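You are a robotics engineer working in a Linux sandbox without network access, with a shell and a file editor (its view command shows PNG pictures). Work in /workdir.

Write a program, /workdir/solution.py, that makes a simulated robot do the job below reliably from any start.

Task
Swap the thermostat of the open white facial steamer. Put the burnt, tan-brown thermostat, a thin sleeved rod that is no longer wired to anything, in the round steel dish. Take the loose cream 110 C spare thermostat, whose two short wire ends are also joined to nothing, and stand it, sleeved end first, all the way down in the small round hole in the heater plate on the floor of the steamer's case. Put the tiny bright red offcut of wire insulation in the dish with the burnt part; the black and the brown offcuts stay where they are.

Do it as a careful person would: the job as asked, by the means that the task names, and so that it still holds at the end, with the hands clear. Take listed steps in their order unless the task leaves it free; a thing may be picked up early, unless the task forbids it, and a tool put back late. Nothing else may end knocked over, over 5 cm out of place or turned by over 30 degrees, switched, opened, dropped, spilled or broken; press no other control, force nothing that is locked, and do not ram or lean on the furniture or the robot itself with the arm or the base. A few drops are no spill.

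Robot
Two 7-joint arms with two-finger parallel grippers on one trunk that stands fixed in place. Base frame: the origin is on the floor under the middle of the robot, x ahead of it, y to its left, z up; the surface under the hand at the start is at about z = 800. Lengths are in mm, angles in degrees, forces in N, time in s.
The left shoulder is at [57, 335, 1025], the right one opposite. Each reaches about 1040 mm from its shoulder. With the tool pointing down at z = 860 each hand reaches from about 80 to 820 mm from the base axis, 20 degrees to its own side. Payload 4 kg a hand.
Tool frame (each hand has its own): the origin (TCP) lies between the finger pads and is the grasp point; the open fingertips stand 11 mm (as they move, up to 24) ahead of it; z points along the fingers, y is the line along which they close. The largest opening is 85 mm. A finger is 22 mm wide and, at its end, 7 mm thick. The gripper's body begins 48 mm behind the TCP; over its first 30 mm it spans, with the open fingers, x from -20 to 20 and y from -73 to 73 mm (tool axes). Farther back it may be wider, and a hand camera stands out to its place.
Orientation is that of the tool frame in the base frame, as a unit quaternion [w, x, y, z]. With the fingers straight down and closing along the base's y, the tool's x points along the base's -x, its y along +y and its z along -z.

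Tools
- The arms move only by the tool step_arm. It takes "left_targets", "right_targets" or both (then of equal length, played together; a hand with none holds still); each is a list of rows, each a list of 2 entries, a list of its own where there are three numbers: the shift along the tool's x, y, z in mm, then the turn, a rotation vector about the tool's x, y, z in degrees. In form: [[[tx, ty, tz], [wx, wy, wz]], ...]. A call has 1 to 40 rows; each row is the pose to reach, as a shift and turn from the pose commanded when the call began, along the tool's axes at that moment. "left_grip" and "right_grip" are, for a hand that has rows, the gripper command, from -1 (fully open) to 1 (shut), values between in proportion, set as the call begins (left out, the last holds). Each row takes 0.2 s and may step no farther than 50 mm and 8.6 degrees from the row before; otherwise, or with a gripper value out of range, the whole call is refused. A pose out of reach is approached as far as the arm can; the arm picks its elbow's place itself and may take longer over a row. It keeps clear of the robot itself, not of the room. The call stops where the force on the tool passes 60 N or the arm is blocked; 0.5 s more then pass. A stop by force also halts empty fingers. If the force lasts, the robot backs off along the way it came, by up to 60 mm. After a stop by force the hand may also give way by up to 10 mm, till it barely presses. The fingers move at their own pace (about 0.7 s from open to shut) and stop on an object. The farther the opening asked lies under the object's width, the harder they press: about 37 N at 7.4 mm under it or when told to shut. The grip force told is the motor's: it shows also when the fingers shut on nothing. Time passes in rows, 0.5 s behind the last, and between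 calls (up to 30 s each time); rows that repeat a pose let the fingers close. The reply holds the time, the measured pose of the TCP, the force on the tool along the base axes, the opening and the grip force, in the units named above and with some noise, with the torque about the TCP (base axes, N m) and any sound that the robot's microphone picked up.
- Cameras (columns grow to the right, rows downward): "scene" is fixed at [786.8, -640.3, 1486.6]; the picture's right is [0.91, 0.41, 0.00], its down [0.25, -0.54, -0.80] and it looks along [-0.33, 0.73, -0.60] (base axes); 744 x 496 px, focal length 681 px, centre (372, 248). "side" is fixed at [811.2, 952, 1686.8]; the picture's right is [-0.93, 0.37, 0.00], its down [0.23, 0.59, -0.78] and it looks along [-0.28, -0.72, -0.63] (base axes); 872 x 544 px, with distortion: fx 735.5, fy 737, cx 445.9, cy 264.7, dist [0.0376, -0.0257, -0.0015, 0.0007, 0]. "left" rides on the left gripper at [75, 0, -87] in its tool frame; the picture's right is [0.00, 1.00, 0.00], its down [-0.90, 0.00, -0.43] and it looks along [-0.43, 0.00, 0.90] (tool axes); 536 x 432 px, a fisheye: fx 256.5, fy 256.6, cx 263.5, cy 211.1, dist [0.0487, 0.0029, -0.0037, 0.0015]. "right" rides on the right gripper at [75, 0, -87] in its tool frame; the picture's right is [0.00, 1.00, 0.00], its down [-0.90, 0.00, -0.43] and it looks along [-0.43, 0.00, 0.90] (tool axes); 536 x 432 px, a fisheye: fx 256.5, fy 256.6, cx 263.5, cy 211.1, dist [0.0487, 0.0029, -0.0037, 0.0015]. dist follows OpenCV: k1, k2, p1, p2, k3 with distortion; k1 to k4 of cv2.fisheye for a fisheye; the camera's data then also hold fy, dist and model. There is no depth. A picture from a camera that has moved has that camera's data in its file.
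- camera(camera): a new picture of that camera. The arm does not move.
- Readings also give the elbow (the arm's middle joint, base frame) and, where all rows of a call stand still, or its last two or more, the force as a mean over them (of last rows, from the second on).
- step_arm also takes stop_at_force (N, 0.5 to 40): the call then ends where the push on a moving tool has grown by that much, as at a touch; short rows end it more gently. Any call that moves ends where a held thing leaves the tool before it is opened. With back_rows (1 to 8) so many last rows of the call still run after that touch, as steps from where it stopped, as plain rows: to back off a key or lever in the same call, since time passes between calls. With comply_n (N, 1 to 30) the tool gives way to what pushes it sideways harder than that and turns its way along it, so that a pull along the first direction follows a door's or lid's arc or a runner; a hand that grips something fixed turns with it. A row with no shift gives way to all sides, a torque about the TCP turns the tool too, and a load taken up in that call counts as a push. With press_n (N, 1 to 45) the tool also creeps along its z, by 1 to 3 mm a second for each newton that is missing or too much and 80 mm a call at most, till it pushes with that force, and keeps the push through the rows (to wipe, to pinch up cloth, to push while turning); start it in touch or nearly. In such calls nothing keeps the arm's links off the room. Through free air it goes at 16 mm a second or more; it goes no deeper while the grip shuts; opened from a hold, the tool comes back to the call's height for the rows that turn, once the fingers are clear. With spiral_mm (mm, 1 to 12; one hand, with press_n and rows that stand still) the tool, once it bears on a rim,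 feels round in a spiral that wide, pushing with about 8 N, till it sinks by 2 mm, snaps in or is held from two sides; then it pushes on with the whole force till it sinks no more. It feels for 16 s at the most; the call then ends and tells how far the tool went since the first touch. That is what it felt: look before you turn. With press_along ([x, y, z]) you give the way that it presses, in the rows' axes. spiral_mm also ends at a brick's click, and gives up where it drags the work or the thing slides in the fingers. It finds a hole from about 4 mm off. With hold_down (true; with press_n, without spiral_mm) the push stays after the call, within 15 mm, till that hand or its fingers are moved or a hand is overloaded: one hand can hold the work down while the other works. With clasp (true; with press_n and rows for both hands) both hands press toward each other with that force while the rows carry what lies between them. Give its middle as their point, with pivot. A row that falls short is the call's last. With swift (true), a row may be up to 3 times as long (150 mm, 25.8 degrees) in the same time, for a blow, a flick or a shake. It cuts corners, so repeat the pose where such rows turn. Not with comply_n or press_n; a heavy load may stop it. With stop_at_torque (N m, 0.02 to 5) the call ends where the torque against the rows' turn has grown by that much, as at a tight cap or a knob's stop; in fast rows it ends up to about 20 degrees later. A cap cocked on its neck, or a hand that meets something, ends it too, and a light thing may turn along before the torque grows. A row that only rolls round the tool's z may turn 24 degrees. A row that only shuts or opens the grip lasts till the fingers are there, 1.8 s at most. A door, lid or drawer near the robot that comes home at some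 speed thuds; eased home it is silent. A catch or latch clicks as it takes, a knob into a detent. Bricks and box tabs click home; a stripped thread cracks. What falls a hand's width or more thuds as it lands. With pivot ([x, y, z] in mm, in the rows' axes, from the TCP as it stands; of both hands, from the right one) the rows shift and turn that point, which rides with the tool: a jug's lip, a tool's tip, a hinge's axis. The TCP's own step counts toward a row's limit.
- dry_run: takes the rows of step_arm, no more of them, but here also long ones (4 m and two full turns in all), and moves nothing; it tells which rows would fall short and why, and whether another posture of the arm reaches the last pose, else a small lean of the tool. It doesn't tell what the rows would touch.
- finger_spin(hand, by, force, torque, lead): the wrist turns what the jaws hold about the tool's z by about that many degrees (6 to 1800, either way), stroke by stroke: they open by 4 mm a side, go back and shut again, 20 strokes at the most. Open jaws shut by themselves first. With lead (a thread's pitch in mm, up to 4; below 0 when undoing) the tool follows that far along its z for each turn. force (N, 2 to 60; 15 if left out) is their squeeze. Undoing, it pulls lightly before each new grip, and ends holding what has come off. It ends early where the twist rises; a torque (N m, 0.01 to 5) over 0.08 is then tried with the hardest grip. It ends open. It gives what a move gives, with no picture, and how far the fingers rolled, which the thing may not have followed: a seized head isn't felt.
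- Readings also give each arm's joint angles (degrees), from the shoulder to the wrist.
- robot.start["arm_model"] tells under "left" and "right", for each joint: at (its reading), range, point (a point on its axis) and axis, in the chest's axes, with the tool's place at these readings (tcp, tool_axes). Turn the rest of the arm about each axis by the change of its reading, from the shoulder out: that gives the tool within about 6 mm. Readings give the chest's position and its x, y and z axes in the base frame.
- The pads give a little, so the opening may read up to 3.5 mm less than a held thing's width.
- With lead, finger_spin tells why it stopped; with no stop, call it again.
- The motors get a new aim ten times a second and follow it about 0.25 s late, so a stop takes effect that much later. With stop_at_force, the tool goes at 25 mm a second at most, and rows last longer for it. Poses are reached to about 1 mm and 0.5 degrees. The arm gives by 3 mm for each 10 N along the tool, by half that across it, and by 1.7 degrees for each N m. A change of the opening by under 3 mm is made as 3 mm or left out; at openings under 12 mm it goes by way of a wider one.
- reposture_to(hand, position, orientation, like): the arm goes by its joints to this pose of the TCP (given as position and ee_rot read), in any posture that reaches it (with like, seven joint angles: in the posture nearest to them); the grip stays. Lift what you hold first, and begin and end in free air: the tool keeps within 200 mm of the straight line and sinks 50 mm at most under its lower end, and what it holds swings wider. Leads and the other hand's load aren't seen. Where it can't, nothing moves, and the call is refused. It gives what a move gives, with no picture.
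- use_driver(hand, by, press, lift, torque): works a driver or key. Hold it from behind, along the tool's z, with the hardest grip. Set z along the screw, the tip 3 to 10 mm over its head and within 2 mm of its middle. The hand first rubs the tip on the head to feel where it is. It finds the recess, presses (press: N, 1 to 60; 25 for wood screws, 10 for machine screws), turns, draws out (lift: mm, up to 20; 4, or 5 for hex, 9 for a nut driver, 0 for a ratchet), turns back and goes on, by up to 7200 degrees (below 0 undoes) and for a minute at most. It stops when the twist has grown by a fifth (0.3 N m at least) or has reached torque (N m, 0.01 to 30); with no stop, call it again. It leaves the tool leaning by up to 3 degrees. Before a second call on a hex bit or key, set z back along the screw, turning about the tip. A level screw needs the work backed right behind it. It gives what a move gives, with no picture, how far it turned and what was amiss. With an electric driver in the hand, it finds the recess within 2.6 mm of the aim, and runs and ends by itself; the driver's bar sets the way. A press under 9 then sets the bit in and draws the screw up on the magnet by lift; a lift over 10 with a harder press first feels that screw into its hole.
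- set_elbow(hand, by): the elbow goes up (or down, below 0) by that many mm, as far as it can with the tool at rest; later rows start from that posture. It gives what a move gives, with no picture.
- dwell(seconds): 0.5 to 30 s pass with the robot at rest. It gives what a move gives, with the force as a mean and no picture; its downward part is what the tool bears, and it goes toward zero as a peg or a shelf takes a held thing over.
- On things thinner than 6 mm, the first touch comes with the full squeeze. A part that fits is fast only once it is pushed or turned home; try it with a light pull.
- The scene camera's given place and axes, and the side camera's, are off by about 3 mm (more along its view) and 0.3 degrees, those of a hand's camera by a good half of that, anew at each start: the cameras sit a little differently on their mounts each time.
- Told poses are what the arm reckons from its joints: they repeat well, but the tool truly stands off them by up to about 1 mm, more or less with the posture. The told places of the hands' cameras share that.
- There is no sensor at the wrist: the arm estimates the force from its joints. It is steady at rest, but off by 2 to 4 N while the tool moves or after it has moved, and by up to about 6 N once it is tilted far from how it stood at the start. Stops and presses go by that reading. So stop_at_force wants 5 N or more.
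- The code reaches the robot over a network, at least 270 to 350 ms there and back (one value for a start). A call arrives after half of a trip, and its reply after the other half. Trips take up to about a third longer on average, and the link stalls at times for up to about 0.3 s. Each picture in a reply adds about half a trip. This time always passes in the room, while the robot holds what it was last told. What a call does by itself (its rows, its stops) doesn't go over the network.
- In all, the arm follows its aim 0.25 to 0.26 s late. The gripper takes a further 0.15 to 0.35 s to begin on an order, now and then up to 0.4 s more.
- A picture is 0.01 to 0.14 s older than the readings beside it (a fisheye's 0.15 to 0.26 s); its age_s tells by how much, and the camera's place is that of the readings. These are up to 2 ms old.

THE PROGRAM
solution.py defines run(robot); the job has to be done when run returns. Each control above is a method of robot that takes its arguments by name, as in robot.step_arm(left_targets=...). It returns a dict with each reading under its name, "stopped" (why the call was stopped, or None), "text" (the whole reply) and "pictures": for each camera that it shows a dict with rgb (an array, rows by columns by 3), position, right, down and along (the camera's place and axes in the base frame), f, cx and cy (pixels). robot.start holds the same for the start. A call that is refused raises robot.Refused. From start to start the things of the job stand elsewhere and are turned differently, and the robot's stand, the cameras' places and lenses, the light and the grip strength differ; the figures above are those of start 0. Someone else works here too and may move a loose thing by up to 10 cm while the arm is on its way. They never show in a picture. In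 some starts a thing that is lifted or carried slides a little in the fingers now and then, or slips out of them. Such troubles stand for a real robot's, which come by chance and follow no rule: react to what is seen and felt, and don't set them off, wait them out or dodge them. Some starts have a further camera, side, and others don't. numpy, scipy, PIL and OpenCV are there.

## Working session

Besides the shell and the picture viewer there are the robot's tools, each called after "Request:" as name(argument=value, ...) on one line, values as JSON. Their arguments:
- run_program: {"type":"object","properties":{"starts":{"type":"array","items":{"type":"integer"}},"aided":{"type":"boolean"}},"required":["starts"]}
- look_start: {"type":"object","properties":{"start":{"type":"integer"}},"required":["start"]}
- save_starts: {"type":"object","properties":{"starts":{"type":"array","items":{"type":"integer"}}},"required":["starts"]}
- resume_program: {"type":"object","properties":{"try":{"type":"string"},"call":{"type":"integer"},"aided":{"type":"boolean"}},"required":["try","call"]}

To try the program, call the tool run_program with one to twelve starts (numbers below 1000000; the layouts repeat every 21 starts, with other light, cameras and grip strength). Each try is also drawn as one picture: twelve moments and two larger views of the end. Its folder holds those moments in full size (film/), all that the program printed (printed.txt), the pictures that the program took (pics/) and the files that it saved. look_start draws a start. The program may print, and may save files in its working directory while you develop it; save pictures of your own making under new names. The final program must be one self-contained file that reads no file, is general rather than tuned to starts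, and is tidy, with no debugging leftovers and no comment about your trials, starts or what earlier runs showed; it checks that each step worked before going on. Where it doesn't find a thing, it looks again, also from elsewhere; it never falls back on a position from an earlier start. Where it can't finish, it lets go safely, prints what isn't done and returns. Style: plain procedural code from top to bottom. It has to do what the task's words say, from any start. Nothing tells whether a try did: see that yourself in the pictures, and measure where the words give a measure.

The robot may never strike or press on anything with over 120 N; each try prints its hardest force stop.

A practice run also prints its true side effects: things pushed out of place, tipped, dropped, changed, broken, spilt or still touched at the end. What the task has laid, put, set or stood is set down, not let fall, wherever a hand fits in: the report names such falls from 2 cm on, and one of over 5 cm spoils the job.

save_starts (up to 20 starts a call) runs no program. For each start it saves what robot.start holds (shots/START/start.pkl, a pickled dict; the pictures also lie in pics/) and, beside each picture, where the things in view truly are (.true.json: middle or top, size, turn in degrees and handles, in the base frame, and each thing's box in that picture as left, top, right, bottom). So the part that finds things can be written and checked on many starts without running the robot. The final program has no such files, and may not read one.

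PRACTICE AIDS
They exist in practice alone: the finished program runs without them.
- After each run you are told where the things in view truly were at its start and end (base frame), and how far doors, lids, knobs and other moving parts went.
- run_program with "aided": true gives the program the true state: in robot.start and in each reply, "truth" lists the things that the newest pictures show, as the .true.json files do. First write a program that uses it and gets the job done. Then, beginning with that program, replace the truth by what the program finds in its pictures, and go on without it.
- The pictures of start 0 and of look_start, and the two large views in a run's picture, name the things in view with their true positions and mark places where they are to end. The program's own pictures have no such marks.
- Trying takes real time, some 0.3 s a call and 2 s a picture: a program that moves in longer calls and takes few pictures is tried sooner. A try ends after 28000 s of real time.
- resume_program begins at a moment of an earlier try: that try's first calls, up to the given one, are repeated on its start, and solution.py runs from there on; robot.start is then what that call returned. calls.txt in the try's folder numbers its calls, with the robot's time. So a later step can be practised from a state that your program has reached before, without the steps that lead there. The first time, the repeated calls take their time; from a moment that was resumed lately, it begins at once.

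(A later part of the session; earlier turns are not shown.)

```bash
cd /workdir && cat src/c_cam.py src/d_find.py
```

```text
# ---------------------------------------------------------------- cameras

def prepared(picture, hand):
    """A hand camera's picture, white-balanced on its dark grey parts, with the tool's pose."""
    rgb = np.asarray(picture["rgb"], np.float32)
    if "white" not in state[hand]:
        grey = rgb[(rgb.max(2) < 120) & (rgb.min(2) > 20)]
        state[hand]["white"] = np.median(grey / grey[:, 1:2], axis=0)
    axes = np.array([picture["right"], picture["down"], picture["along"]], float)
    sine, cosine = np.sin(np.radians(CAMERA_TILT)), np.cos(np.radians(CAMERA_TILT))
    tool = axes.T @ np.array([[0, 1, 0], [-cosine, 0, -sine], [-sine, 0, cosine]])
    position = np.array(picture["position"], float)
    return dict(picture, rgb=rgb / state[hand]["white"], white=state[hand]["white"], axes=axes,
                position=position, tool=tool, tcp=position - tool @ CAMERA_AT, jaws=opening(hand))


def look(hand):
    return prepared(state["robot"].camera(camera=hand)["pictures"][hand], hand)


def project(view, points):
    """The pixels of points in a fisheye picture."""
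    x, y, z = np.moveaxis((points - view["position"]) @ view["axes"].T, -1, 0)
    radius = np.hypot(x, y) + 1e-9
    angle = np.arctan2(radius, z)
    scale = angle * np.polyval([*view["dist"][::-1], 1], np.minimum(angle, 1.4) ** 2) / radius
    return view["cx"] + view["f"] * x * scale, view["cy"] + view["fy"] * y * scale


def colours(view, points):
    """The picture's colours at a grid of points."""
    u, v = project(view, points)
    return np.maximum(cv2.remap(view["rgb"], u.astype(np.float32), v.astype(np.float32),
                                cv2.INTER_CUBIC, borderMode=cv2.BORDER_REPLICATE), 0)


def in_sight(view, points):
    """Which points lie in the picture and are not hidden by the camera's own hand."""
    u, v = project(view, points)
    height, width = view["rgb"].shape[:2]
    inside = ((u > 3) & (u < width - 4) & (v > 3) & (v < height - 4)
              & (np.hypot(u - view["cx"], v - view["cy"]) < 1.08 * view["f"]))
    sight = (points - view["position"]) @ view["tool"]
    at_fingers = (12 - CAMERA_AT[0]) / np.minimum(sight[..., 0], -1e-6)
    aside = np.abs(sight[..., 1]) * at_fingers
    ahead = CAMERA_AT[2] + sight[..., 2] * at_fingers
    beyond = ahead > 26 - 0.8 * np.maximum(aside - view["jaws"] / 2 - 18, 0)
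    between = (aside < 0.33 * view["jaws"]) & (ahead > -22)
    return inside & (beyond | between)


def grid(centre, first, second, halves, grain):
    """Points on a plane; rows run along `first` and columns along `second`."""
    rows, columns = (grain * np.arange(-int(h / grain), int(h / grain) + 1) for h in halves)
    return centre + rows[:, None, None] * first + columns[None, :, None] * second


def level_grid(centre, height, half, grain):
    return grid(np.array([*centre[:2], TABLE + height]), level(0), level(90), (half, half), grain)


def view_pose(hand, target, swing=0.0):
    """A pose in reach from which the hand's camera has the target well ahead of the fingers."""
    heading = azimuth_of(target - state[hand]["shoulder"]) + swing
    for distance in (290, 330, 380, 440):
        for lean in (20, 10, 30, 0, 40, -10, -20):
            axes = frame(heading, lean)
            position = target - distance * frame(heading, lean - 6)[:, 2] - axes @ CAMERA_AT
            if (position[2] > TABLE + 140 and reaches(hand, position, axes)
                    and clearance(hand, position, axes) > 20):
                return position, axes
    return None


def look_at(hand, target, swing=0.0):
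    """Goes to see a place from above; None where the hand cannot."""
    goal = view_pose(hand, np.array([*target[:2], TABLE]), swing)
    if goal is None or not travel(hand, *goal, jaws=None if holding(hand) else JAWS_READY):
        return None
    return look(hand)


# ---------------------------------------------------------------- finding things

def edge_field(views, points, faint):
    """Edge directions on a grid, as doubled angles, averaged over the views that show it."""
    total, count = np.zeros(points.shape[:2], complex), np.zeros(points.shape[:2])
    for view in views:
        shade = cv2.GaussianBlur(np.log(colours(view, points) + 12), (0, 0), 0.8)
        slope = np.gradient(shade, axis=0) + 1j * np.gradient(shade, axis=1)
        seen = in_sight(view, points)
        total += seen * (slope ** 2).mean(2) / ((np.abs(slope) ** 2).mean(2) + faint ** 2)
        count += seen
    return total / np.maximum(count, 1)


def outline_marks(outline):
    """Evenly spaced points of an outline, as complex numbers, and its directions there."""
    corners = np.append(outline, outline[:1], 0) @ (1, 1j)
    run = np.append(0, np.cumsum(np.abs(np.diff(corners))))
    marks = np.interp(np.linspace(0, run[-1], 240, endpoint=False), run, corners)
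    tangents = np.roll(marks, -1) - np.roll(marks, 1)
    return marks, tangents / np.abs(tangents)


def fit_outline(views, outline, height, centre, half, yaws):
    """Where a level outline fits the edges best: (x, y, yaw) and the share that fits."""
    marks, tangents = outline_marks(outline)
    size = np.abs(marks).max()
    points = level_grid(centre, height, half + size, 4.0)
    field, best = edge_field(views, points, 0.06), (-1, None)
    reach = int(size / 4) + 2
    for yaw in yaws:
        spin = np.exp(1j * np.radians(yaw))
        cells = np.round(-marks * spin / 4) + reach * (1 + 1j)
        pattern = np.zeros((2 * reach + 1, 2 * reach + 1), complex)
        np.add.at(pattern, (cells.real.astype(int), cells.imag.astype(int)),
                  -np.conj(tangents * spin) ** 2)
        fit = fftconvolve(field, pattern, "same").real
        peak = np.unravel_index(fit.argmax(), fit.shape)
        if fit[peak] > best[0]:
            best = fit[peak], np.array([*points[peak][:2], yaw])
    points = level_grid(best[1], height, size + 20, 2.0)
    field, corner = edge_field(views, points, 0.05), points[0, 0, :2] @ (1, 1j)

    def misfits(place):
        spin = np.exp(1j * np.radians(place[2]))
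        cells = (marks * spin + place[0] + 1j * place[1] - corner) / 2
        found = map_coordinates(field, [cells.real, cells.imag], order=1)
        return (found * np.conj(tangents * spin) ** 2).real

    place = minimize(lambda p: misfits(p).mean(), best[1], method="Nelder-Mead", options=dict(
        initial_simplex=best[1] + np.vstack([np.zeros(3), 3 * np.eye(3)]), xatol=0.05)).x
    return place, -misfits(place).sum() / max(np.count_nonzero(misfits(place)), 0.7 * len(marks))


def find_steamer(views, centre, half):
    """Notes the steamer's place and turn; tells whether its rim was seen."""
    place, share = fit_outline(views, RIM, RIM_HEIGHT, centre, half, range(0, 360, 4))
    if share > 0.55:
        state["steamer"] = place
    return share > 0.55


def find_dish(views, centre, half):
    """Notes the dish's place; tells whether its rim was seen."""
    rim = np.array([DISH_RADIUS * level(a)[:2] for a in range(0, 360, 6)])
    place, share = fit_outline(views, rim, DISH_HEIGHT, centre, half, [0])
    if share > 0.58:
        state["dish"] = place[:2]
    return share > 0.58


def behind_steamer(view, point):
    """Whether the line of sight to a point meets the steamer."""
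    shares = np.linspace(0, RIM_HEIGHT, 8) / (view["position"][2] - TABLE)
    sight = point + shares[:, None] * (view["position"] - point)
    return outside(sight, on_steamer(RIM)).min() < 0


def find_things(view, kind, centre, half, rest=GROUND):
    """Bars of the kind's size and colour that lie at about the height `rest`.

    Each is (doubt, middle, direction), the least doubtful first. Far from the camera a thin
    thing blurs into the ground and in glare it turns white, so the bounds widen with both.
    """
    grain = 0.5 if half < 150 else 1.0
    points = level_grid(centre, rest + kind["width"] / 2, half, grain)
    image, seen = colours(view, points), in_sight(view, points)
    shade = cv2.GaussianBlur(np.log(image + 10) @ np.float32(kind["tint"]), (0, 0), 0.7 / grain)
    span = int((kind["width"] + 9) / grain) | 1
    relief = cv2.morphologyEx(shade, cv2.MORPH_TOPHAT, np.ones((span, span), np.uint8))
    inner = cv2.erode(np.uint8(seen), np.ones((3, 3), np.uint8), borderValue=0) > 0
    glare, found = (image * view["white"]).max(2) > 238, []
    for threshold in kind["levels"]:
        _, labels, boxes, _ = cv2.connectedComponentsWithStats(np.uint8((relief > threshold) & seen))
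        areas, usual = boxes[:, 4] * grain ** 2, kind["length"] * kind["width"]
        for label in np.flatnonzero((areas > 0.4 * usual) & (areas < 2 * usual + 130)):
            left, top, width, height = boxes[label, :4]
            box = np.s_[top:top + height, left:left + width]
            part = labels[box] == label
            spots, weights = points[box][part], relief[box][part]
            middle = spots.mean(0)
            spread, directions = np.linalg.eigh(np.cov(spots[:, :2].T))
            thickness, length = np.sqrt(12 * np.abs(spread))
            shades = image[box][part][np.argsort(np.where(glare[box][part], 0, -weights))]
            red, green, blue = shades[:len(shades) // 3].mean(0) + 1
            warm, yellow = np.log(red / blue), np.log(green / blue)
            slack = np.clip((np.linalg.norm(middle - view["position"]) - 210) / 600, 0, 0.45)
            paled = slack + glare[box][part].mean()
            if (inner[box][part].all() and abs(length - kind["length"]) < 6 + 6 * slack
                    and kind["width"] * 0.55 < thickness < kind["width"] + 4 + 6 * slack
                    and areas[label] > 0.8 * length * thickness
                    and 0.35 < threshold / weights.max() < 0.8
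                    and kind["warm"][0] * (1 - slack) < warm < kind["warm"][1] * (1 + slack)
                    and kind["yellow"][0] - 0.15 * paled < yellow < kind["yellow"][1]
                    and not behind_steamer(view, middle)):
                doubt = (abs(length - kind["length"]) / 12 + slack
                         + abs(yellow - np.mean(kind["yellow"])) / np.ptp(kind["yellow"])
                         - min(weights.max() / kind["levels"][-1], 1.3))
                found.append((doubt, middle, np.array([*directions[:, 1], 0])))
    return distinct(found)


def distinct(things):
    """The least doubtful of the things at each place, in order."""
    things = sorted(things, key=lambda thing: thing[0])
    return [thing for index, thing in enumerate(things)
            if all(np.linalg.norm(thing[1] - better[1]) > 18 for better in things[:index])]


def wire_side(view, middle, direction):
    """The direction from the middle of a lying thermostat to its wire ends."""
    marks = []
    for way in (direction, -direction):
        points = grid(middle + 31 * way, way, np.cross(UP, way), (5, 7), 0.5)
        shade = np.log(colours(view, points).mean(2) + 10)
        relief = shade - cv2.blur(shade, (11, 1))
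        marks.append(np.abs(cv2.blur(relief, (1, 9))[:, 6:-6]).mean())
    return direction if marks[0] > marks[1] else -direction


def sleeve_end(view, middle, way):
    """Where the cream sleeve ends on the line from its middle along `way`, or None."""
    points = grid(middle + SLEEVE / 2 * way, way, unit(np.cross(way, view["position"] - middle)),
                  (19, 6), 0.5)
    shade = cv2.blur(np.log(colours(view, points)[..., 1] + 10), (7, 5))
    drop = (shade[:-8] - shade[8:]) * (shade[:-8] > shade.max() - 0.7)
    row, column = np.unravel_index(drop.argmax(), drop.shape)
    if drop[row, column] < 0.3:
        return None
    sight = unit(view["position"] - middle)
    end_face = ROD_RADIUS * abs(sight @ way) / np.linalg.norm(np.cross(sight, way))
    return points[row + 4, points.shape[1] // 2] - end_face * way


def disc_contrast(shade, grain, inner, outer):
    """For each cell, the mean of a disc about it less the mean of a ring about that."""
    reach = int(outer[1] / grain)
    radius = grain * np.hypot(*np.mgrid[-reach:reach + 1, -reach:reach + 1])
    disc, ring = radius < inner, (radius > outer[0]) & (radius < outer[1])
    return cv2.filter2D(shade, -1, disc / disc.sum() - ring / ring.sum())


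def find_hole(view, near):
    """The middle of the black mouth of the hole, or None."""
    points = level_grid(near, HOLE_HEIGHT, 18, 0.25)
    shade = colours(view, points)[..., :2].mean(2)
    brass = np.median(shade)
    contrast = disc_contrast(np.minimum(shade / brass, 0.9), 0.25, HOLE_RADIUS - 0.3, (5.3, 7.5))
    contrast[~in_sight(view, points) | (np.linalg.norm(points - near, axis=2) > 10)] = 0
    cell = np.unravel_index(contrast.argmin(), contrast.shape)
    return points[cell] if contrast[cell] < -0.38 else None


def find_hanging_end(view, near, way):
    """The middle of the sleeve's lower end on a rod that points along `way` from the fingers."""
    aside = view["tool"][:, 1]
    points = grid(near, np.cross(aside, way), aside, (22, 10), 0.25)
    shade = np.log(colours(view, points)[..., 1:].mean(2) + 15)
    ahead, across = 0.25 * np.mgrid[-26:27, -26:27]
    radius = np.where(ahead > 0, np.hypot(ahead, across), np.abs(across)) + 9 * (ahead < -2)
    body, rim = radius < ROD_RADIUS - 0.5, (radius > ROD_RADIUS + 0.2) & (radius < ROD_RADIUS + 2.7)
    contrast = cv2.filter2D(shade, -1, body / body.sum() - rim / rim.sum())
    contrast[~in_sight(view, points + ROD_RADIUS * np.cross(aside, way))
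             | (np.abs((points - view["tcp"]) @ aside) > 3.5)] = 0
    cell = np.unravel_index(contrast.argmax(), contrast.shape)
    return points[cell] if contrast[cell] > 0.45 else None


def hole_filled(view, hole):
    """Whether the light end of a sleeve stands where the black hole was."""
    points = level_grid(hole, HOLE_HEIGHT - HOLE_DEPTH + CAP + SLEEVE, 18, 0.25)
    shade = colours(view, points)[..., 1:].mean(2)
    over_hole = np.linalg.norm(points[..., :2] - hole[:2], axis=2) < 3
    return np.quantile(shade[over_hole], 0.4) > 0.7 * np.median(shade)
```

```bash
cd /workdir && cat src/e_job.py
```

```text
# ---------------------------------------------------------------- searching

def survey_pose(hand, index):
    x, y, z, lean = SURVEY[index]
    return np.array([x, y * SIDE[hand], TABLE + z]), frame(0, lean)


def survey(index):
    """Pictures of the bench from both hands, from one of several pairs of high poses."""
    play({hand: route(hand, *survey_pose(hand, index)) for hand in SIDE}, jaws=85)
    return [look(hand) for hand in SIDE]


def find_fixtures(views):
    """Adds to the views till they show the steamer and the dish."""
    steamer_seen = False
    for index in range(len(SURVEY)):
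        views = views + survey(index)
        steamer_seen = steamer_seen or find_steamer(views[-2:], (600, 0), 450)
        if steamer_seen and any(find_dish(some, (550, 0), 560) for some in (views, views[-2:])):
            state["views"] = views
            return
    raise Unfinished("the steamer or the dish is not to be seen")


def in_dish(point):
    return np.linalg.norm(point[:2] - state["dish"]) < DISH_RADIUS - 6


def rest_at(point):
    return DISH_FLOOR if in_dish(point) else GROUND


def note_place(kind, point):
    """Keeps the place round which a thing is to be looked for first."""
    state["places"][kind["name"]] = np.array([*point[:2], TABLE])


def spot(view, kind, near, half):
    """The thing's middle and direction in a close picture, or None; a spare's is to its wires."""
    looks = OFFCUT_ON_STEEL if kind is OFFCUT and in_dish(near) else kind
    things = find_things(view, looks, near, half, rest_at(near))
    if not things or things[0][0] > 0.25:
        return None
    _, middle, direction = things[0]
    note_place(kind, middle)
    return middle, wire_side(view, middle, direction) if kind is SPARE else direction


def inspect(kind, place, swing=0.0):
    """Looks closely round a place with the handier hand; the thing if it is there."""
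    for hand in sorted(SIDE, key=lambda h: np.linalg.norm(place - state[h]["shoulder"])
                       + 0.6 * np.linalg.norm(place - pose(h)[0])):
        view = look_at(hand, place, swing)
        if view is not None:
            find_dish([view], state["dish"], 120)
            return spot(view, kind, place, 145)
    return None


def find(kind):
    """Where a thing lies now: first where it was last known, then all over the bench."""
    tried = []
    for index in range(len(SURVEY) + 1):
        if kind["name"] in state["places"] and index < 3:
            thing = inspect(kind, state["places"][kind["name"]], (0, 70, -70)[index])
            if thing:
                return thing
        views = survey(index - 1) if index else state["views"]
        likely = distinct([thing for view in views
                           for thing in find_things(view, kind, view["position"], 450)])
        for doubt, place, _ in likely[:2]:
            if doubt < 0.1 + 0.15 * index and all(np.linalg.norm(place - p) > 30 for p in tried):
                tried.append(place)
                state["places"].setdefault(kind["name"], place)
                thing = inspect(kind, place)
                if thing:
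                    return thing
    raise Unfinished(f"the {kind['name']} is not to be seen")


# ---------------------------------------------------------------- picking up and setting down

def standing(point, axes):
    """The TCP that stands the fingertips on a point."""
    return point - (FINGERTIP - 3) * axes[:, 2] + (3 + 11 * abs(axes[2, 0])) * UP


def can_stand(hand, point, axes, room):
    """Whether the hand reaches down to a point in these axes, with that much room round it."""
    position = standing(point, axes)
    return (all(reaches(hand, position + rise * UP, axes) for rise in (-8, 25))
            and all(clearance(hand, position + rise * UP, axes, not in_dish(point)) > room
                    for rise in (0, CARRY / 2, CARRY)))


def reach_down(hand, point, headings):
    """The most upright axes, with one of the headings, in which the fingertips reach a point."""
    bearing = azimuth_of(point - state[hand]["shoulder"])
    for lean in sorted(range(-32, 33, 4), key=abs):
        for heading in sorted(headings, key=lambda h: abs(wrap(h - bearing))):
            if can_stand(hand, point, frame(heading, lean), 4):
                return frame(heading, lean)
    return None


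def lower(hand, point, axes):
    """Feels down till the fingertips touch; tells whether that was at the point's height."""
    position = standing(point, axes)
    if move(hand, position + 12 * UP, axes, step=5, touch=8):
        if not move(hand, position - 9 * UP, axes, step=2, touch=6):
            return abs(pose(hand)[0][2] - position[2]) < 7
    return False


def lift(hand):
    return move(hand, *raised(hand, *pose(hand), CARRY))


def pinch(hand, point, axes, jaws):
    """Closes the fingers on a thing that lies at the point and lifts it; tells whether it came."""
    if state[hand]["kind"] is OFFCUT:  # of leaning fingertips, only the low corners get down to it
        point = point + np.clip(40 * axes[2, 0], -7, 7) * level(azimuth_of(axes[:, 0]))
    if lower(hand, point, axes):
        set_jaws(hand, jaws[1])
        if not holding(hand):
            set_jaws(hand, jaws[0])
    lift(hand)
    return holding(hand)


def grip_point(kind, middle, direction):
    """Where the fingertips stand: a spare is held near its cap, which leaves the wire ends free."""
    point = np.array([*middle[:2], TABLE + rest_at(middle)])
    return point - 9 * direction if kind is SPARE else point


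def choose_grasp(kind, middle, direction):
    """A hand, its axes and whether that grip serves the next step; None if no hand reaches."""
    point, heading = grip_point(kind, middle, direction), azimuth_of(direction) + kind["turned"]
    if kind is SPARE:
        useful = [(other(state["fitter"]), [heading])]
    else:
        useful = [(hand, [heading, heading + 180]) for hand in SIDE if dish_pose(hand, 0)]
    makeshift = [[(hand, heading + np.array([0, 0, 180, 180]) + skew * np.array([1, -1, 1, -1]))
                  for hand in SIDE] for skew in (0, 22, 45, kind["turned"])]
    for options in [useful] + makeshift:
        grasps = [(hand, reach_down(hand, point, headings)) for hand, headings in options]
        grasps = [(hand, axes, options is useful) for hand, axes in grasps if axes is not None]
        if grasps:
            return min(grasps, key=lambda grasp: 5000 * abs(grasp[1][2, 0])
                       + np.linalg.norm(point - state[grasp[0]]["shoulder"]))
    return None


def take(kind):
    """Picks a thing up and tells with which hand; None if it belongs in the dish and lies there.

    What can only be had in a makeshift grip is first laid down in the open.
    """
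    thing = None
    for _ in range(12):
        middle, direction = thing or find(kind)
        if kind is not SPARE and in_dish(middle):
            return None
        grasp = choose_grasp(kind, middle, direction)
        if grasp is None:
            raise Unfinished(f"the {kind['name']} lies out of reach")
        hand, axes, serves = grasp
        jaws = kind["jaws"] if serves else JAWS_ASKEW
        behind = grip_point(kind, middle, direction) - 8 * level(azimuth_of(axes[:, 0]))
        there = travel(hand, *raised(hand, standing(behind, axes), axes, CARRY), jaws[0])
        thing = spot(look(hand), kind, middle, 60) if there else None
        if thing is None:
            continue
        way = thing[1] if kind is SPARE else thing[1] * np.sign(thing[1] @ direction)
        point, axes = grip_point(kind, *thing), turn(turn_between(direction, way)) @ axes
        if (np.linalg.norm(thing[0] - middle) < 20 and way @ direction > 0.95
                and can_stand(hand, point, axes, 0)):
            lying = level(azimuth_of(axes[:, 0]) - kind["turned"])
            state[hand].update(kind=kind, along=axes.T @ lying * np.sign(lying @ way), hanging=[],
                               lean=np.degrees(np.arcsin(axes[2, 0])))
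            if pinch(hand, point, axes, jaws):
                if serves:
                    return hand
                lay_down(hand)
            thing = None
    raise Unfinished(f"the {kind['name']} could not be picked up")


def still_held(hand):
    """Whether the hand has its thing; that is looked for under the hand if it has not."""
    note_place(state[hand]["kind"], pose(hand)[0])
    return holding(hand)


def set_down(hand, point, axes):
    """Lowers the held thing onto the point and lets go; tells whether it was set down there."""
    rests = lower(hand, point, axes) and still_held(hand)
    if rests:
        set_jaws(hand, JAWS_READY)
    lift(hand)
    return rests


def headings_near(hand):
    now = azimuth_of(pose(hand)[1][:, 0])
    return [now + turned for turned in sorted(range(-165, 181, 15), key=abs)]


def bare_places():
    """Places on the bench between the arms, the barest and most central first."""
    points = level_grid((470, 0), GROUND, 260, 4.0)
    clutter = cv2.dilate(np.abs(edge_field(state["views"], points, 0.15)), np.ones((23, 23)))
    cost = clutter + np.linalg.norm(points[..., :2] - (450, 0), axis=2) / 1000
    cost += np.linalg.norm(points[..., :2] - state["dish"], axis=2) < DISH_RADIUS + 70
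    some = np.s_[35:100:8, 15:120:8]
    return points[some].reshape(-1, 3)[cost[some].ravel().argsort()]


def swing_flat(hand, point, axes):
    """Stands a hanging spare on its cap and arcs the fingers down to the point, so that it lies."""
    for side in (1, -1):
        to_cap = side * (PROTRUSION + 6) * level(azimuth_of(axes[:, 0]))
        arc = [(standing(point + (PROTRUSION - 6) * np.cos(angle) * UP
                         + (1 - np.sin(angle)) * to_cap, axes), axes)
               for angle in np.radians(range(0, 90, 8))]
        if move(hand, arc[0][0] + 15 * UP, axes) and play({hand: path(hand, arc, 5)}, touch=18):
            return
        lift(hand)


def lay_down(hand):
    """Lays the held thing on a bare place, turned so that it can be taken in a useful grip."""
    for point in bare_places()[:12]:
        for heading in headings_near(hand):
            axes = frame(heading, state[hand]["lean"])
            grasp = can_stand(hand, point, axes, 25) and choose_grasp(
                state[hand]["kind"], point, axes @ state[hand]["along"])
            if grasp and grasp[2] and abs(grasp[1][2, 0]) < 0.01:
                travel(hand, *raised(hand, standing(point, axes), axes, CARRY))
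                if hanging(hand):
                    swing_flat(hand, point, axes)
                if not still_held(hand) or set_down(hand, point, axes):
                    return
                break
    raise Unfinished(f"there is no place to lay the {state[hand]['kind']['name']} down")


# ---------------------------------------------------------------- the dish

def dish_pose(hand, lean):
    """A point on the dish's floor, clear of what lies there, and axes that reach it."""
    middle = np.array([*state["dish"], TABLE + DISH_FLOOR])
    for heading in headings_near(hand):
        point, axes = middle + 20 * state.get("free side", level(heading + 90)), frame(heading, lean)
        if can_stand(hand, point, axes, 15):
            return point, axes
    return None


def carry_to_dish(hand):
    """Sets the held thing down in the dish; tells whether it is then seen there."""
    for swing in (0, 60, -60, 0, 0):
        goal = dish_pose(hand, state[hand]["lean"])
        if goal is None:
            break
        point, axes = goal
        behind = point - 25 * level(azimuth_of(axes[:, 0]))
        travel(hand, *raised(hand, standing(behind, axes), axes, CARRY))
        if not still_held(hand):
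            return False
        expected = state["dish"]
        if not find_dish([look(hand)], expected, 110):
            view = look_at(hand, expected, swing)
            if view is not None:
                find_dish([view], expected, 200)
        elif np.linalg.norm(state["dish"] - expected) < 8:
            if set_down(hand, point + (*(state["dish"] - expected), 0), axes):
                thing = spot(look(hand), state[hand]["kind"], point, 70)
                return thing is not None and in_dish(thing[0])
    if still_held(hand):
        lay_down(hand)
        find_fixtures([])
    return False


def put_in_dish(kind):
    for _ in range(6):
        hand = take(kind)
        if hand is None or carry_to_dish(hand):
            state["free side"] = level(azimuth_of(state["dish"] - state["places"][kind["name"]][:2]))
            return
    raise Unfinished(f"the {kind['name']} did not get into the dish")


# ---------------------------------------------------------------- the spare

def by_hole(offset=(0, 0), rise=0.0):
    """A point that lies off the hole's mouth by an offset in the steamer's frame."""
    return np.array([*on_steamer(HOLE_AT + offset), TABLE + HOLE_HEIGHT + rise])


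def choose_fitter():
    """Notes the hand that gets down to the hole, and how it is turned against the steamer."""
    for turned in sorted(range(-170, 181, 15), key=lambda angle: abs(angle - 10)):
        axes = frame(state["steamer"][2] + turned, INSERT_LEAN)
        deepest = by_hole(rise=PROTRUSION - HOLE_DEPTH) - FINGERTIP * axes[:, 2]
        bulk = deepest + HAND_BULK @ axes.T
        room = np.maximum(-outside(bulk, on_steamer(RIM)), bulk[:, 2] - TABLE - RIM_HEIGHT).min()
        for hand in sorted(SIDE, key=lambda h: np.linalg.norm(deepest - state[h]["shoulder"])):
            if room > 8 and all(reaches(hand, deepest + rise * UP, axes) for rise in (0, 85)):
                state.update(fitter=hand, fit_turn=turned)
                return
    raise Unfinished("no hand reaches the hole")


def meeting_poses(giver):
    """Poses of both hands, in a V over the bench, and the way that the spare's cap then points."""
    side = SIDE[giver]
    down, fingers = unit([0, side, -1]), unit([0, -side, -1])
    give_axes = (np.column_stack([-down, np.cross(down, fingers), fingers])
                 @ turn(turn_between(state[giver]["along"], [1, 0, 0])))
    take_axes = turn(turn_between(-UP, down)) @ frame(0, INSERT_LEAN)
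    for tip in [np.array([x, y * side, TABLE + z]) for z in (100, 150, 220)
                for x in (440, 400, 480, 360) for y in (-60, 0, -120, 60)]:
        give_at = tip - 13 * down - (FINGERTIP - ROD_RADIUS) * give_axes[:, 2]
        take_at = tip - PROTRUSION * down - FINGERTIP * take_axes[:, 2]
        if all(reaches(hand, position, axes) and clearance(hand, position, axes) > 30
               for hand, position, axes in (
                   (giver, give_at, give_axes), (giver, give_at - 130 * fingers, give_axes),
                   (other(giver), take_at, take_axes),
                   (other(giver), take_at - 120 * down, take_axes))):
            return (give_at, give_axes), (take_at, take_axes), down
    raise Unfinished("there is no room to pass the spare from hand to hand")


def pass_spare(giver, taker):
    """Gives the spare to the fitting hand; tells whether that holds it by the wire ends."""
    give, (take_at, take_axes), down = meeting_poses(giver)
    if arrived(giver, *give) or travel(giver, *give):
        play({taker: route(taker, take_at - 120 * down, take_axes)}, jaws=JAWS_READY)
        move(taker, take_at - 40 * down, take_axes)
    if still_held(giver) and arrived(taker, take_at - 40 * down, take_axes):
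        view = look(giver)
        way = view["tool"] @ state[giver]["along"]
        gripped = view["tcp"] + (FINGERTIP - ROD_RADIUS) * view["tool"][:, 2]
        end = sleeve_end(view, gripped + 10 * way, way)
        if end is not None:
            fingertips = end + (PROTRUSION - CAP - SLEEVE) * way
            if move(taker, fingertips - FINGERTIP * take_axes[:, 2], take_axes, step=5, touch=8):
                set_jaws(taker, 0)
    if holding(taker) and opening(taker) < 2 * ROD_RADIUS - 1.5:
        tip = FINGERTIP * UP + PROTRUSION * (take_axes.T @ down)
        state[taker].update(kind=SPARE, along=level(180), hanging=[tip], lean=INSERT_LEAN)
        set_jaws(giver, JAWS_READY)
        shift(giver, 15 * down - 30 * give[1][:, 2])
        shift(giver, 25 * down - 100 * give[1][:, 2])
        go_home(giver)
        return still_held(taker)
    set_jaws(taker, JAWS_READY)
    shift(taker, -90 * down)
    go_home(taker)
    note_place(SPARE, pose(giver)[0])
    return False


def fitting_axes(lean=INSERT_LEAN):
    return frame(state["steamer"][2] + state["fit_turn"], lean)


def over_case(hand, tip):
    """The pose that holds the tip, given in the tool's frame, over the hole and above the rim."""
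    for lean in np.arange(INSERT_LEAN, 50, 3):
        axes = fitting_axes(lean)
        position = by_hole(PAST_SPLICE, RIM_HEIGHT + 22 - HOLE_HEIGHT) - axes @ tip
        if reaches(hand, position, axes):
            return position, axes
    raise Unfinished("no hand reaches over the steamer")


def measure_tip(view, tip, way):
    """The tip in the tool's frame as this picture shows it, or None."""
    tool = view["tool"]
    end = find_hanging_end(view, view["tcp"] + tool @ (tip - CAP * way), tool @ way)
    return None if end is None else tool.T @ (end - view["tcp"]) + CAP * way


def sight_hole(hand, axes, tip):
    """The hole, and the tip in the tool's frame, once two pictures agree on the tip; else None.

    Both come from the same camera in the same attitude, so the error of its mount drops out.
    """
    last = None
    for offset in SIGHTING:
        there = move(hand, by_hole(offset, 48) - axes @ tip, axes, step=10, touch=10)
        if not (there and holding(hand)):
            break
        view = look(hand)
        hole, seen = find_hole(view, by_hole()), measure_tip(view, tip, axes.T @ -UP)
        if all(each is not None for each in (hole, seen, last)) and np.linalg.norm(seen - last) < 1.2:
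            return hole, (seen + last) / 2
        last = seen
    return None


def feel_into_hole(hand, mouth, axes):
    """Takes the tip past the splice and down the hole till it touches; tells how deep it got."""
    aside = by_hole(PAST_SPLICE) - by_hole()
    way = [(mouth + offset, axes) for offset in (aside + 42 * UP, aside + 12 * UP, 6 * UP)]
    if play({hand: path(hand, way, 5)}, touch=8) and move(hand, mouth + 5 * UP, axes):
        move(hand, mouth - (HOLE_DEPTH + 5) * UP, axes, step=1.5, touch=6)
    return mouth[2] - pose(hand)[0][2]


def insert_spare(hand):
    """Stands the spare in the hole; tells whether it is then seen there."""
    straight = state[hand]["hanging"][0]
    there = travel(hand, *over_case(hand, straight))
    if not (still_held(hand) and there):
        return False
    axes, hole, tip, seated = fitting_axes(), by_hole(), straight, False
    for nudge in [np.zeros(3)] * 2 + [1.8 * level(angle) for angle in range(0, 360, 90)]:
        sighted = sight_hole(hand, axes, tip)
        if sighted is None or np.linalg.norm(sighted[1] - straight) > 9:
            break
        hole, tip = sighted
        mouth = hole + nudge - axes @ tip
        depth = feel_into_hole(hand, mouth, axes)
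        if depth > HOLE_DEPTH - 8:
            set_jaws(hand, 12)
        shift(hand, (depth + 45) * UP, step=8)
        if not holding(hand):
            break
    if not holding(hand):
        for offset in SIGHTING[:2]:
            move(hand, by_hole(offset, 48) - axes @ tip, axes, step=10, touch=10)
            seated = seated or hole_filled(look(hand), hole)
    move(hand, *over_case(hand, straight))
    return seated


def fit_spare():
    for _ in range(5):
        choose_fitter()
        giver = take(SPARE)
        if pass_spare(giver, other(giver)) and insert_spare(other(giver)):
            return
        for hand in SIDE:
            if holding(hand):
                lay_down(hand)
        find_fixtures([])
    raise Unfinished("the spare did not get into the hole")


# ---------------------------------------------------------------- the job

def let_go(hand):
    """Sets down what the hand still holds: on a bare place, or else straight below it."""
    try:
        lay_down(hand)
    except Unfinished:
        shift(hand, (TABLE - pose(hand)[0][2]) * UP, step=3, touch=6)
        set_jaws(hand, JAWS_READY)
        lift(hand)


def run(robot):
    state.clear()
    state.update(robot=robot, reading=robot.start, places={},
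                 **{hand: {"asked": 85, "hanging": []} for hand in SIDE})
    measure_arms(robot.start)
    to_do = ["put the burnt thermostat in the dish", "stand the spare in the hole",
             "put the red offcut in the dish", "see that the burnt thermostat is still in the dish"]
    try:
        first_views = [prepared(robot.start["pictures"][hand], hand) for hand in SIDE]
        for hand in SIDE:
            unwind(hand, *survey_pose(hand, 0))
        find_fixtures(first_views)
        put_in_dish(BURNT)
        to_do.pop(0)
        fit_spare()
        to_do.pop(0)
        put_in_dish(OFFCUT)
        to_do.pop(0)
        put_in_dish(BURNT)
        print("The burnt thermostat and the red offcut lie in the dish; the spare stands in the hole.")
    except (Unfinished, robot.Refused) as trouble:
        print(f"Stopped: {trouble}. Not done: {'; '.join(to_do)}.")
    for hand in SIDE:
        if holding(hand):
            let_go(hand)
        go_home(hand)
```

```bash
cd /workdir && cat src/faults.py src/dev.py fb.py build.sh tr.py; ls runs | tail -20; ls runs/019_start1003 runs/019_start1003/pics | head -60
```

```text
# ================= injected faults (development only) =================
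import copy as _cp
_BUSY=[]
def _stack(): return [x.name for x in _tb.extract_stack()]
def _relocate(kind,d,spin):
    """move a thing with the robot itself, then restore hands and the program's knowledge"""
    keep={k:_cp.deepcopy(v) for k,v in state.items() if k not in('robot','reading')}
    poses={h:pose(h) for h in SIDE}
    if kind=='dish':
        c=np.array([*state['dish'],TABLE+DISH_HEIGHT-14]); h='right'; go_home('left')
        a=frame(0); e=c+(DISH_RADIUS-4)*level(-90); state.pop('dish')
        travel(h,standing(e,a)+50*UP,a,40); move(h,standing(e,a),a); set_jaws(h,0); shift(h,6*UP); shift(h,np.array([*d,0.]),15); shift(h,-6*UP,2); set_jaws(h,40); shift(h,60*UP)
        state['dish']=c[:2]+d
    else:
        kind=dict(b=BURNT,s=SPARE,o=OFFCUT)[kind]; m,w=find(kind); h=take(kind)
        p=np.array([m[0]+d[0],m[1]+d[1],TABLE+GROUND]); now=pose(h)[1]; hd=azimuth_of(now[:,0])+spin
        for lean in sorted(range(-32,41,4),key=abs):
            a=frame(hd,lean)
            if can_stand(h,p,a,2): break
        else: _t('    > RELOCATE impossible'); a=now; p=np.array([*m[:2],TABLE+GROUND])
        travel(h,*raised(h,standing(p,a),a,CARRY)); move(h,standing(p,a)-9*UP,a,3,touch=6); set_jaws(h,26); lift(h); look(h)
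    for h in SIDE: go_home(h)
    for h in SIDE: travel(h,*poses[h],keep[h]['asked'])
    for k in list(state):
        if k not in('robot','reading'): del state[k]
    state.update(keep); _t('    > RELOCATED')
_travel=travel
def travel(hand,position,axes,jaws=None):
    if not _BUSY:
        for p in _PLAN:
            if p[0]=='move' and _tb.extract_stack()[-2].name==p[1] and _job()==p[2]:
                _BUSY.append(1); _PLAN.remove(p); _relocate(*p[3:]); _BUSY.pop(); break
    return _travel(hand,position,axes,jaws)
def _job():
    return 's' if 'fit_spare' in _stack() else 'o' if 'free side' in state else 'b'
def _fault(s,k,f,a,who):
    if k=='step_arm' and not _BUSY:
        for p in _PLAN:
            h=[h for h in SIDE if h+'_targets' in a][0]
            if p[0]=='slip' and p[1] in who and _job()==p[2] and holding(h):
                _PLAN.remove(p); rows=a[h+'_targets']
                f(**{**a,h+'_targets':rows[:max(1,int(len(rows)*p[3]))]})
                f(**still(h),**{h+'_grip':1-2*24/85}); r=f(**still(h),**{h+'_grip':1-2*state[h]['asked']/85})
                _t('    > SLIP injected',h,r[h+'_position']); return dict(r,stopped='the held thing left the tool')
    return f(**a)
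_sight=sight_hole
def sight_hole(*a):
    r=_sight(*a)
    if ('blind',) in _PLAN: _PLAN.remove(('blind',)); _t('    > BLIND injected'); return None
    return r
_ins=insert_spare
def insert_spare(hand):
    for p in _PLAN:
        if p[0]=='knock':   # swing the hanging spare by dragging it on the bench
            _PLAN.remove(p); pt=bare_places()[0]; a=frame(0,INSERT_LEAN); travel(hand,*raised(hand,standing(pt,a),a,CARRY))
            arc=[(standing(pt+44*np.cos(t)*UP-p[1]*56*np.sin(t)*level(0),a),a) for t in np.radians(range(0,p[2]+1,8))]
            move(hand,arc[0][0]+15*UP,a); play({hand:path(hand,arc,5)},touch=18); lift(hand); look(hand); _t('    > KNOCK injected'); break
    return _ins(hand)


# ================= development wrapper =================
import pickle as _pk, traceback as _tb, builtins as _bi
_run=run
TRUTH={}
LOG=[]
_F=open('trace.txt','w')
def _t(*a): _bi.print(*a,file=_F,flush=True)
def _r(x,n=1):
    if isinstance(x,dict): return x.get('name','{}')
    if isinstance(x,(tuple,list)): return '('+','.join(_r(y,n) for y in x)+')'
    if isinstance(x,np.ndarray): return str(np.round(x,n).tolist()) if x.size<5 else '[..]'
    if isinstance(x,(float,np.floating)): return str(round(float(x),2))
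    return str(x)
def _trace(name):
    f=globals()[name]
    def g(*a,**k):
        r=f(*a,**k); _t('    >',name,*[_r(x) for x in a if isinstance(x,str) or (isinstance(x,dict) and 'tint' in x)],'=',_r(r)); return r
    globals()[name]=g
for _n in ('fit_outline','spot','sleeve_end','find_hole','measure_tip','hole_filled','pinch','lower','carry_to_dish','pass_spare','insert_spare','lay_down','swing_flat','feel_into_hole','let_go'):
    if _n in globals(): _trace(_n)
class _Proxy:
    def __init__(s,r): s.r=r; s.start=r.start; s.Refused=r.Refused; s.n=0; s.note(r.start)
    def note(s,r):
        for t in r.get('truth') or []:
            if t['name']=='insulation offcut' and t['name'] in TRUTH and t['centre'][1]<-380: continue
            o=TRUTH.get(t['name']); TRUTH[t['name']]=t
            if o and t['name'] in('steel parts dish','facial steamer','red wire splice') and np.linalg.norm(np.subtract(o['centre'],t['centre']))>2: _t('    TRUTH moved',t['name'],o['centre'],t['centre'])
    def __getattr__(s,k):
        f=getattr(s.r,k)
        def g(**a):
            who='<'.join([x.name for x in _tb.extract_stack()[-2::-1] if x.name not in('command','play','g','_fault','run','_run','<module>','_run_code','_run_module_as_main','<listcomp>')][:3])
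            r=(_fault(s,k,f,a,who) if _PLAN else f(**a)); s.n+=1; s.note(r)
            if k=='camera':
                c=a['camera']; d=dict(r['pictures'][c]); rgb=d.pop('rgb')
                LOG.append(dict(n=s.n,camera=c,pic=d,who=who,truth=r.get('truth'),known=dict(TRUTH),reading={x:y for x,y in state['reading'].items() if x not in('pictures','truth','arm_model')},tag=who))
                _t(f'[{s.n}] cam#{len(LOG)-1} {c} {who}')
                for t in r.get('truth') or []:
                    if t['name'] in('spare thermostat','burnt thermostat','insulation offcut'):
                        for h in SIDE:
                            p,R=pose(h); q=R.T@(np.array(t['centre'])-p)
                            if holding(h) and np.linalg.norm(q)<70: _t('    TRUTH in',h,t['name'],_r(q),t['yaw'],t['tilt'])
            else:
                hs=[h for h in('left','right') if h+'_targets' in a] or [a.get('hand','right')]
                ex=[l[:90] for l in r['text'].split('\n') if not any(l.startswith(x) for x in('time','left_','right_','chest','left joints allow','right joints allow'))]
                ex=['TOUCH' if 'changed by as much' in l or 'changed by as m' in l else l for l in ex]
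                _t(f"[{s.n}] t={r.get('time')} {who}",*[f"{h[0].upper()}{r.get(h+'_position')} o={r.get(h+'_opening')} Fz={r.get(h+'_ft_force')[2]}" for h in hs],ex or '')
            return r
        return g
_PLAN=[]
def run(robot):
    if '_FAULTS' in globals(): _PLAN.extend(_FAULTS.get(str(round(robot.start['left_position'][0]))+','+str(round(robot.start['right_position'][2])),[])); _t('    > PLAN',_PLAN)
    try: _run(_Proxy(robot))
    finally:
        _pk.dump(dict(log=LOG,start={k:v for k,v in robot.start.items()}),open('log.pkl','wb'))
# usage: python3 fb.py "{1000:[...],...}"  -> dev build with injected faults
import sys,pickle
F=eval(sys.argv[1]); T={}
for n,plan in F.items():
    st=pickle.load(open(f'shots/{n}/start.pkl','rb')); T[f"{round(st['left_position'][0])},{round(st['right_position'][2])}"]=plan
s=''.join(open(f'src/{f}.py').read() for f in('a_head','b_move','c_cam','d_find','e_job','dev','faults'))
open('solution.py','w').write(s+f'\n_FAULTS={T!r}\n'); print(list(F))
#!/bin/sh
# ./build.sh dev  -> with trace wrapper ; ./build.sh -> final
cd /workdir; cat src/a_head.py src/b_move.py src/c_cam.py src/d_find.py src/e_job.py > solution.py
[ "$1" = dev ] && cat src/dev.py >> solution.py
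python3 -m pyflakes solution.py 2>/dev/null; python3 -c "import ast;ast.parse(open('solution.py').read())"; wc -l solution.py
import sys,re,glob
for d in sys.argv[1:]:
    out=[];n=0
    for l in open(d+'/trace.txt'):
        l=l.rstrip()
        m=re.match(r'\[(\d+)\]',l)
        if m:
            n=m.group(1)
            ex=re.search(r"\[['\"](.*)\]$",l)
            if ex and ex.group(1).strip("'\"")!='TOUCH': out.append(f'[{n}]!'+l.split(' ',2)[2][:150])
            elif 'cam#' in l and 'survey' in l and 'left' in l: out.append('SURVEY')
            continue
        l=l.strip()
        if l.startswith('TRUTH moved red wire'): continue
        if l.startswith('TRUTH moved'): out.append(l); continue
        if l.startswith('TRUTH in'): p=l.split(); out.append(f'{{{p[2][0]}:'+''.join(l[l.index('['):].split('] ')[0].split())+'] '+l.split('] ')[1]+'}'); continue
        l=l[2:].replace(' thermostat','').replace('red offcut','offcut')
        if l.startswith('fit_outline'): out.append('f'+l.split(',')[-1][:-1]); continue
        if l.startswith('lower') and 'True' in l: continue
        if l.startswith(('sleeve_end','find_hole')) and 'None' not in l: continue
        if l.startswith('spot') and 'None' not in l:
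            v=re.findall(r'-?\d+\.?\d*',l); out.append(f'{l.split()[1]}@{float(v[0]):.0f},{float(v[1]):.0f}({v[3]},{v[4]})'); continue
        out.append(l.replace('measure_tip = ','tip').replace(', ',','))
    print('==',d); print(' | '.join(out))
015_start17
016_start121
016_start19
016_start20
016_start222
016_start323
016_start424
016_start525
016_start626
018_start1003
018_start1004
018_start1005
018_start1006
018_start1007
018_start1018
019_start1003
019_start1004
019_start1005
019_start1006
019_start1018
runs/019_start1003:
calls.txt
film
film.png
log.pkl
pics
printed.txt
solution.py
trace.txt

runs/019_start1003/pics:
000_left.json
000_left.png
000_right.json
000_right.png
000_scene.json
000_scene.png
000_side.json
000_side.png
006_left.json
006_left.png
007_right.json
007_right.png
010_left.json
010_left.png
012_left.json
012_left.png
024_left.json
024_left.png
026_left.json
026_left.png
031_left.json
031_left.png
034_left.json
034_left.png
039_left.json
039_left.png
041_left.json
041_left.png
046_left.json
046_left.png
049_left.json
049_left.png
054_left.json
054_left.png
056_left.json
056_left.png
061_left.json
061_left.png
064_left.json
064_left.png
069_left.json
069_left.png
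071_left.json
071_left.png
076_left.json
076_left.png
079_left.json
079_left.png
084_left.json
```

```bash
cd /workdir && ./build.sh && sed -n '/SLIP/,$p' runs/019_start1003/trace.txt | head -50; cat runs/019_start1003/printed.txt; cat runs/019_start1003/calls.txt | sed -n 25,45p | cut -c1-250
```

```text
1131 solution.py
    > SLIP injected left [611.6, 265.3, 883.2]
[14] t=40.4 travel<travel<carry_to_dish L[611.6, 265.3, 883.2] o=0.0 Fz=3.5 
    > carry_to_dish left = False
[15] t=42.4 travel<travel<look_at L[501.6, 279.1, 973.3] o=24.0 Fz=1.8 
[16] cam#4 left look<look_at<inspect
    > fit_outline = ([437.4, 221.4, 1.3],0.2)
    > spot burnt thermostat = ([613.9, 256.9, 805.5],[-1.0, 0.2, 0.0])
[17] t=44.8 travel<travel<take L[606.0, 259.6, 882.5] o=24.0 Fz=1.8 
[18] cam#5 left look<take<put_in_dish
    > spot burnt thermostat = ([610.3, 257.7, 805.5],[-1.0, 0.2, 0.0])
[19] t=48.0 move<lower<pinch L[610.2, 257.3, 848.3] o=24.0 Fz=2.7 ['TOUCH']
    > lower left = False
[20] t=49.2 move<lift<pinch L[609.5, 257.5, 882.9] o=24.0 Fz=-0.2 
    > pinch left = False
[21] t=51.0 travel<travel<look_at L[500.2, 272.3, 973.5] o=24.0 Fz=2.0 
[22] cam#6 left look<look_at<inspect
    > fit_outline = ([438.1, 217.4, 2.8],0.19)
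    > spot burnt thermostat = ([614.8, 257.4, 805.5],[-1.0, 0.2, 0.0])
[23] t=53.5 travel<travel<take L[607.5, 259.0, 883.1] o=24.0 Fz=1.3 
[24] cam#7 left look<take<put_in_dish
    > spot burnt thermostat = ([610.1, 257.9, 805.5],[-1.0, 0.2, 0.0])
[25] t=57.0 move<lower<pinch L[609.6, 258.4, 848.0] o=24.0 Fz=0.1 ['TOUCH']
    > lower left = False
[26] t=58.2 move<lift<pinch L[609.6, 258.1, 883.0] o=24.0 Fz=1.0 
    > pinch left = False
[27] t=60.0 travel<travel<look_at L[500.2, 272.3, 973.3] o=24.0 Fz=2.6 
[28] cam#8 left look<look_at<inspect
    > fit_outline = ([437.3, 220.8, 1.8],0.2)
    > spot burnt thermostat = ([614.0, 257.3, 805.5],[-1.0, 0.2, 0.0])
[29] t=62.6 travel<travel<take L[605.9, 258.9, 882.5] o=24.0 Fz=2.1 
[30] cam#9 left look<take<put_in_dish
    > spot burnt thermostat = ([610.0, 257.9, 805.5],[-1.0, 0.2, 0.0])
[31] t=65.9 move<lower<pinch L[609.2, 258.1, 848.2] o=24.0 Fz=1.1 ['TOUCH']
    > lower left = False
[32] t=67.1 move<lift<pinch L[609.1, 257.8, 882.8] o=24.0 Fz=1.9 
    > pinch left = False
[33] t=69.0 travel<travel<look_at L[499.6, 272.7, 973.1] o=24.0 Fz=1.6 
[34] cam#10 left look<look_at<inspect
    > fit_outline = ([437.5, 218.2, 1.8],0.2)
    > spot burnt thermostat = ([614.3, 257.3, 805.5],[-1.0, 0.2, 0.0])
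[35] t=71.5 travel<travel<take L[606.3, 258.9, 882.6] o=24.0 Fz=2.3 
[36] cam#11 left look<take<put_in_dish
    > spot burnt thermostat = ([610.1, 257.9, 805.5],[-1.0, 0.2, 0.0])
[37] t=74.8 move<lower<pinch L[609.9, 257.7, 848.1] o=24.0 Fz=3.9 ['TOUCH']
    > lower left = False
[38] t=76.0 move<lift<pinch L[609.7, 257.4, 883.2] o=24.0 Fz=1.8 
    > pinch left = False
[39] t=78.0 travel<travel<look_at L[499.8, 272.6, 973.4] o=24.0 Fz=1.7 
[40] cam#12 left look<look_at<inspect
    > fit_outline = ([437.4, 219.3, 4.7],0.2)
Stopped: the burnt thermostat could not be picked up. Not done: put the burnt thermostat in the dish; stand the spare in the hole; put the red offcut in the dish; see that the burnt thermostat is still in the dish.
25 53.5 s step_arm
26 53.8 s camera
27 57.0 s step_arm
28 58.2 s step_arm
29 60.0 s step_arm
30 60.4 s camera
31 62.6 s step_arm
32 62.9 s camera
33 65.9 s step_arm
34 67.1 s step_arm
35 69.0 s step_arm
36 69.3 s camera
37 71.5 s step_arm
38 71.8 s camera
39 74.8 s step_arm
40 76.0 s step_arm
41 78.0 s step_arm
42 78.3 s camera
43 80.5 s step_arm
44 80.9 s camera
45 83.8 s step_arm
```

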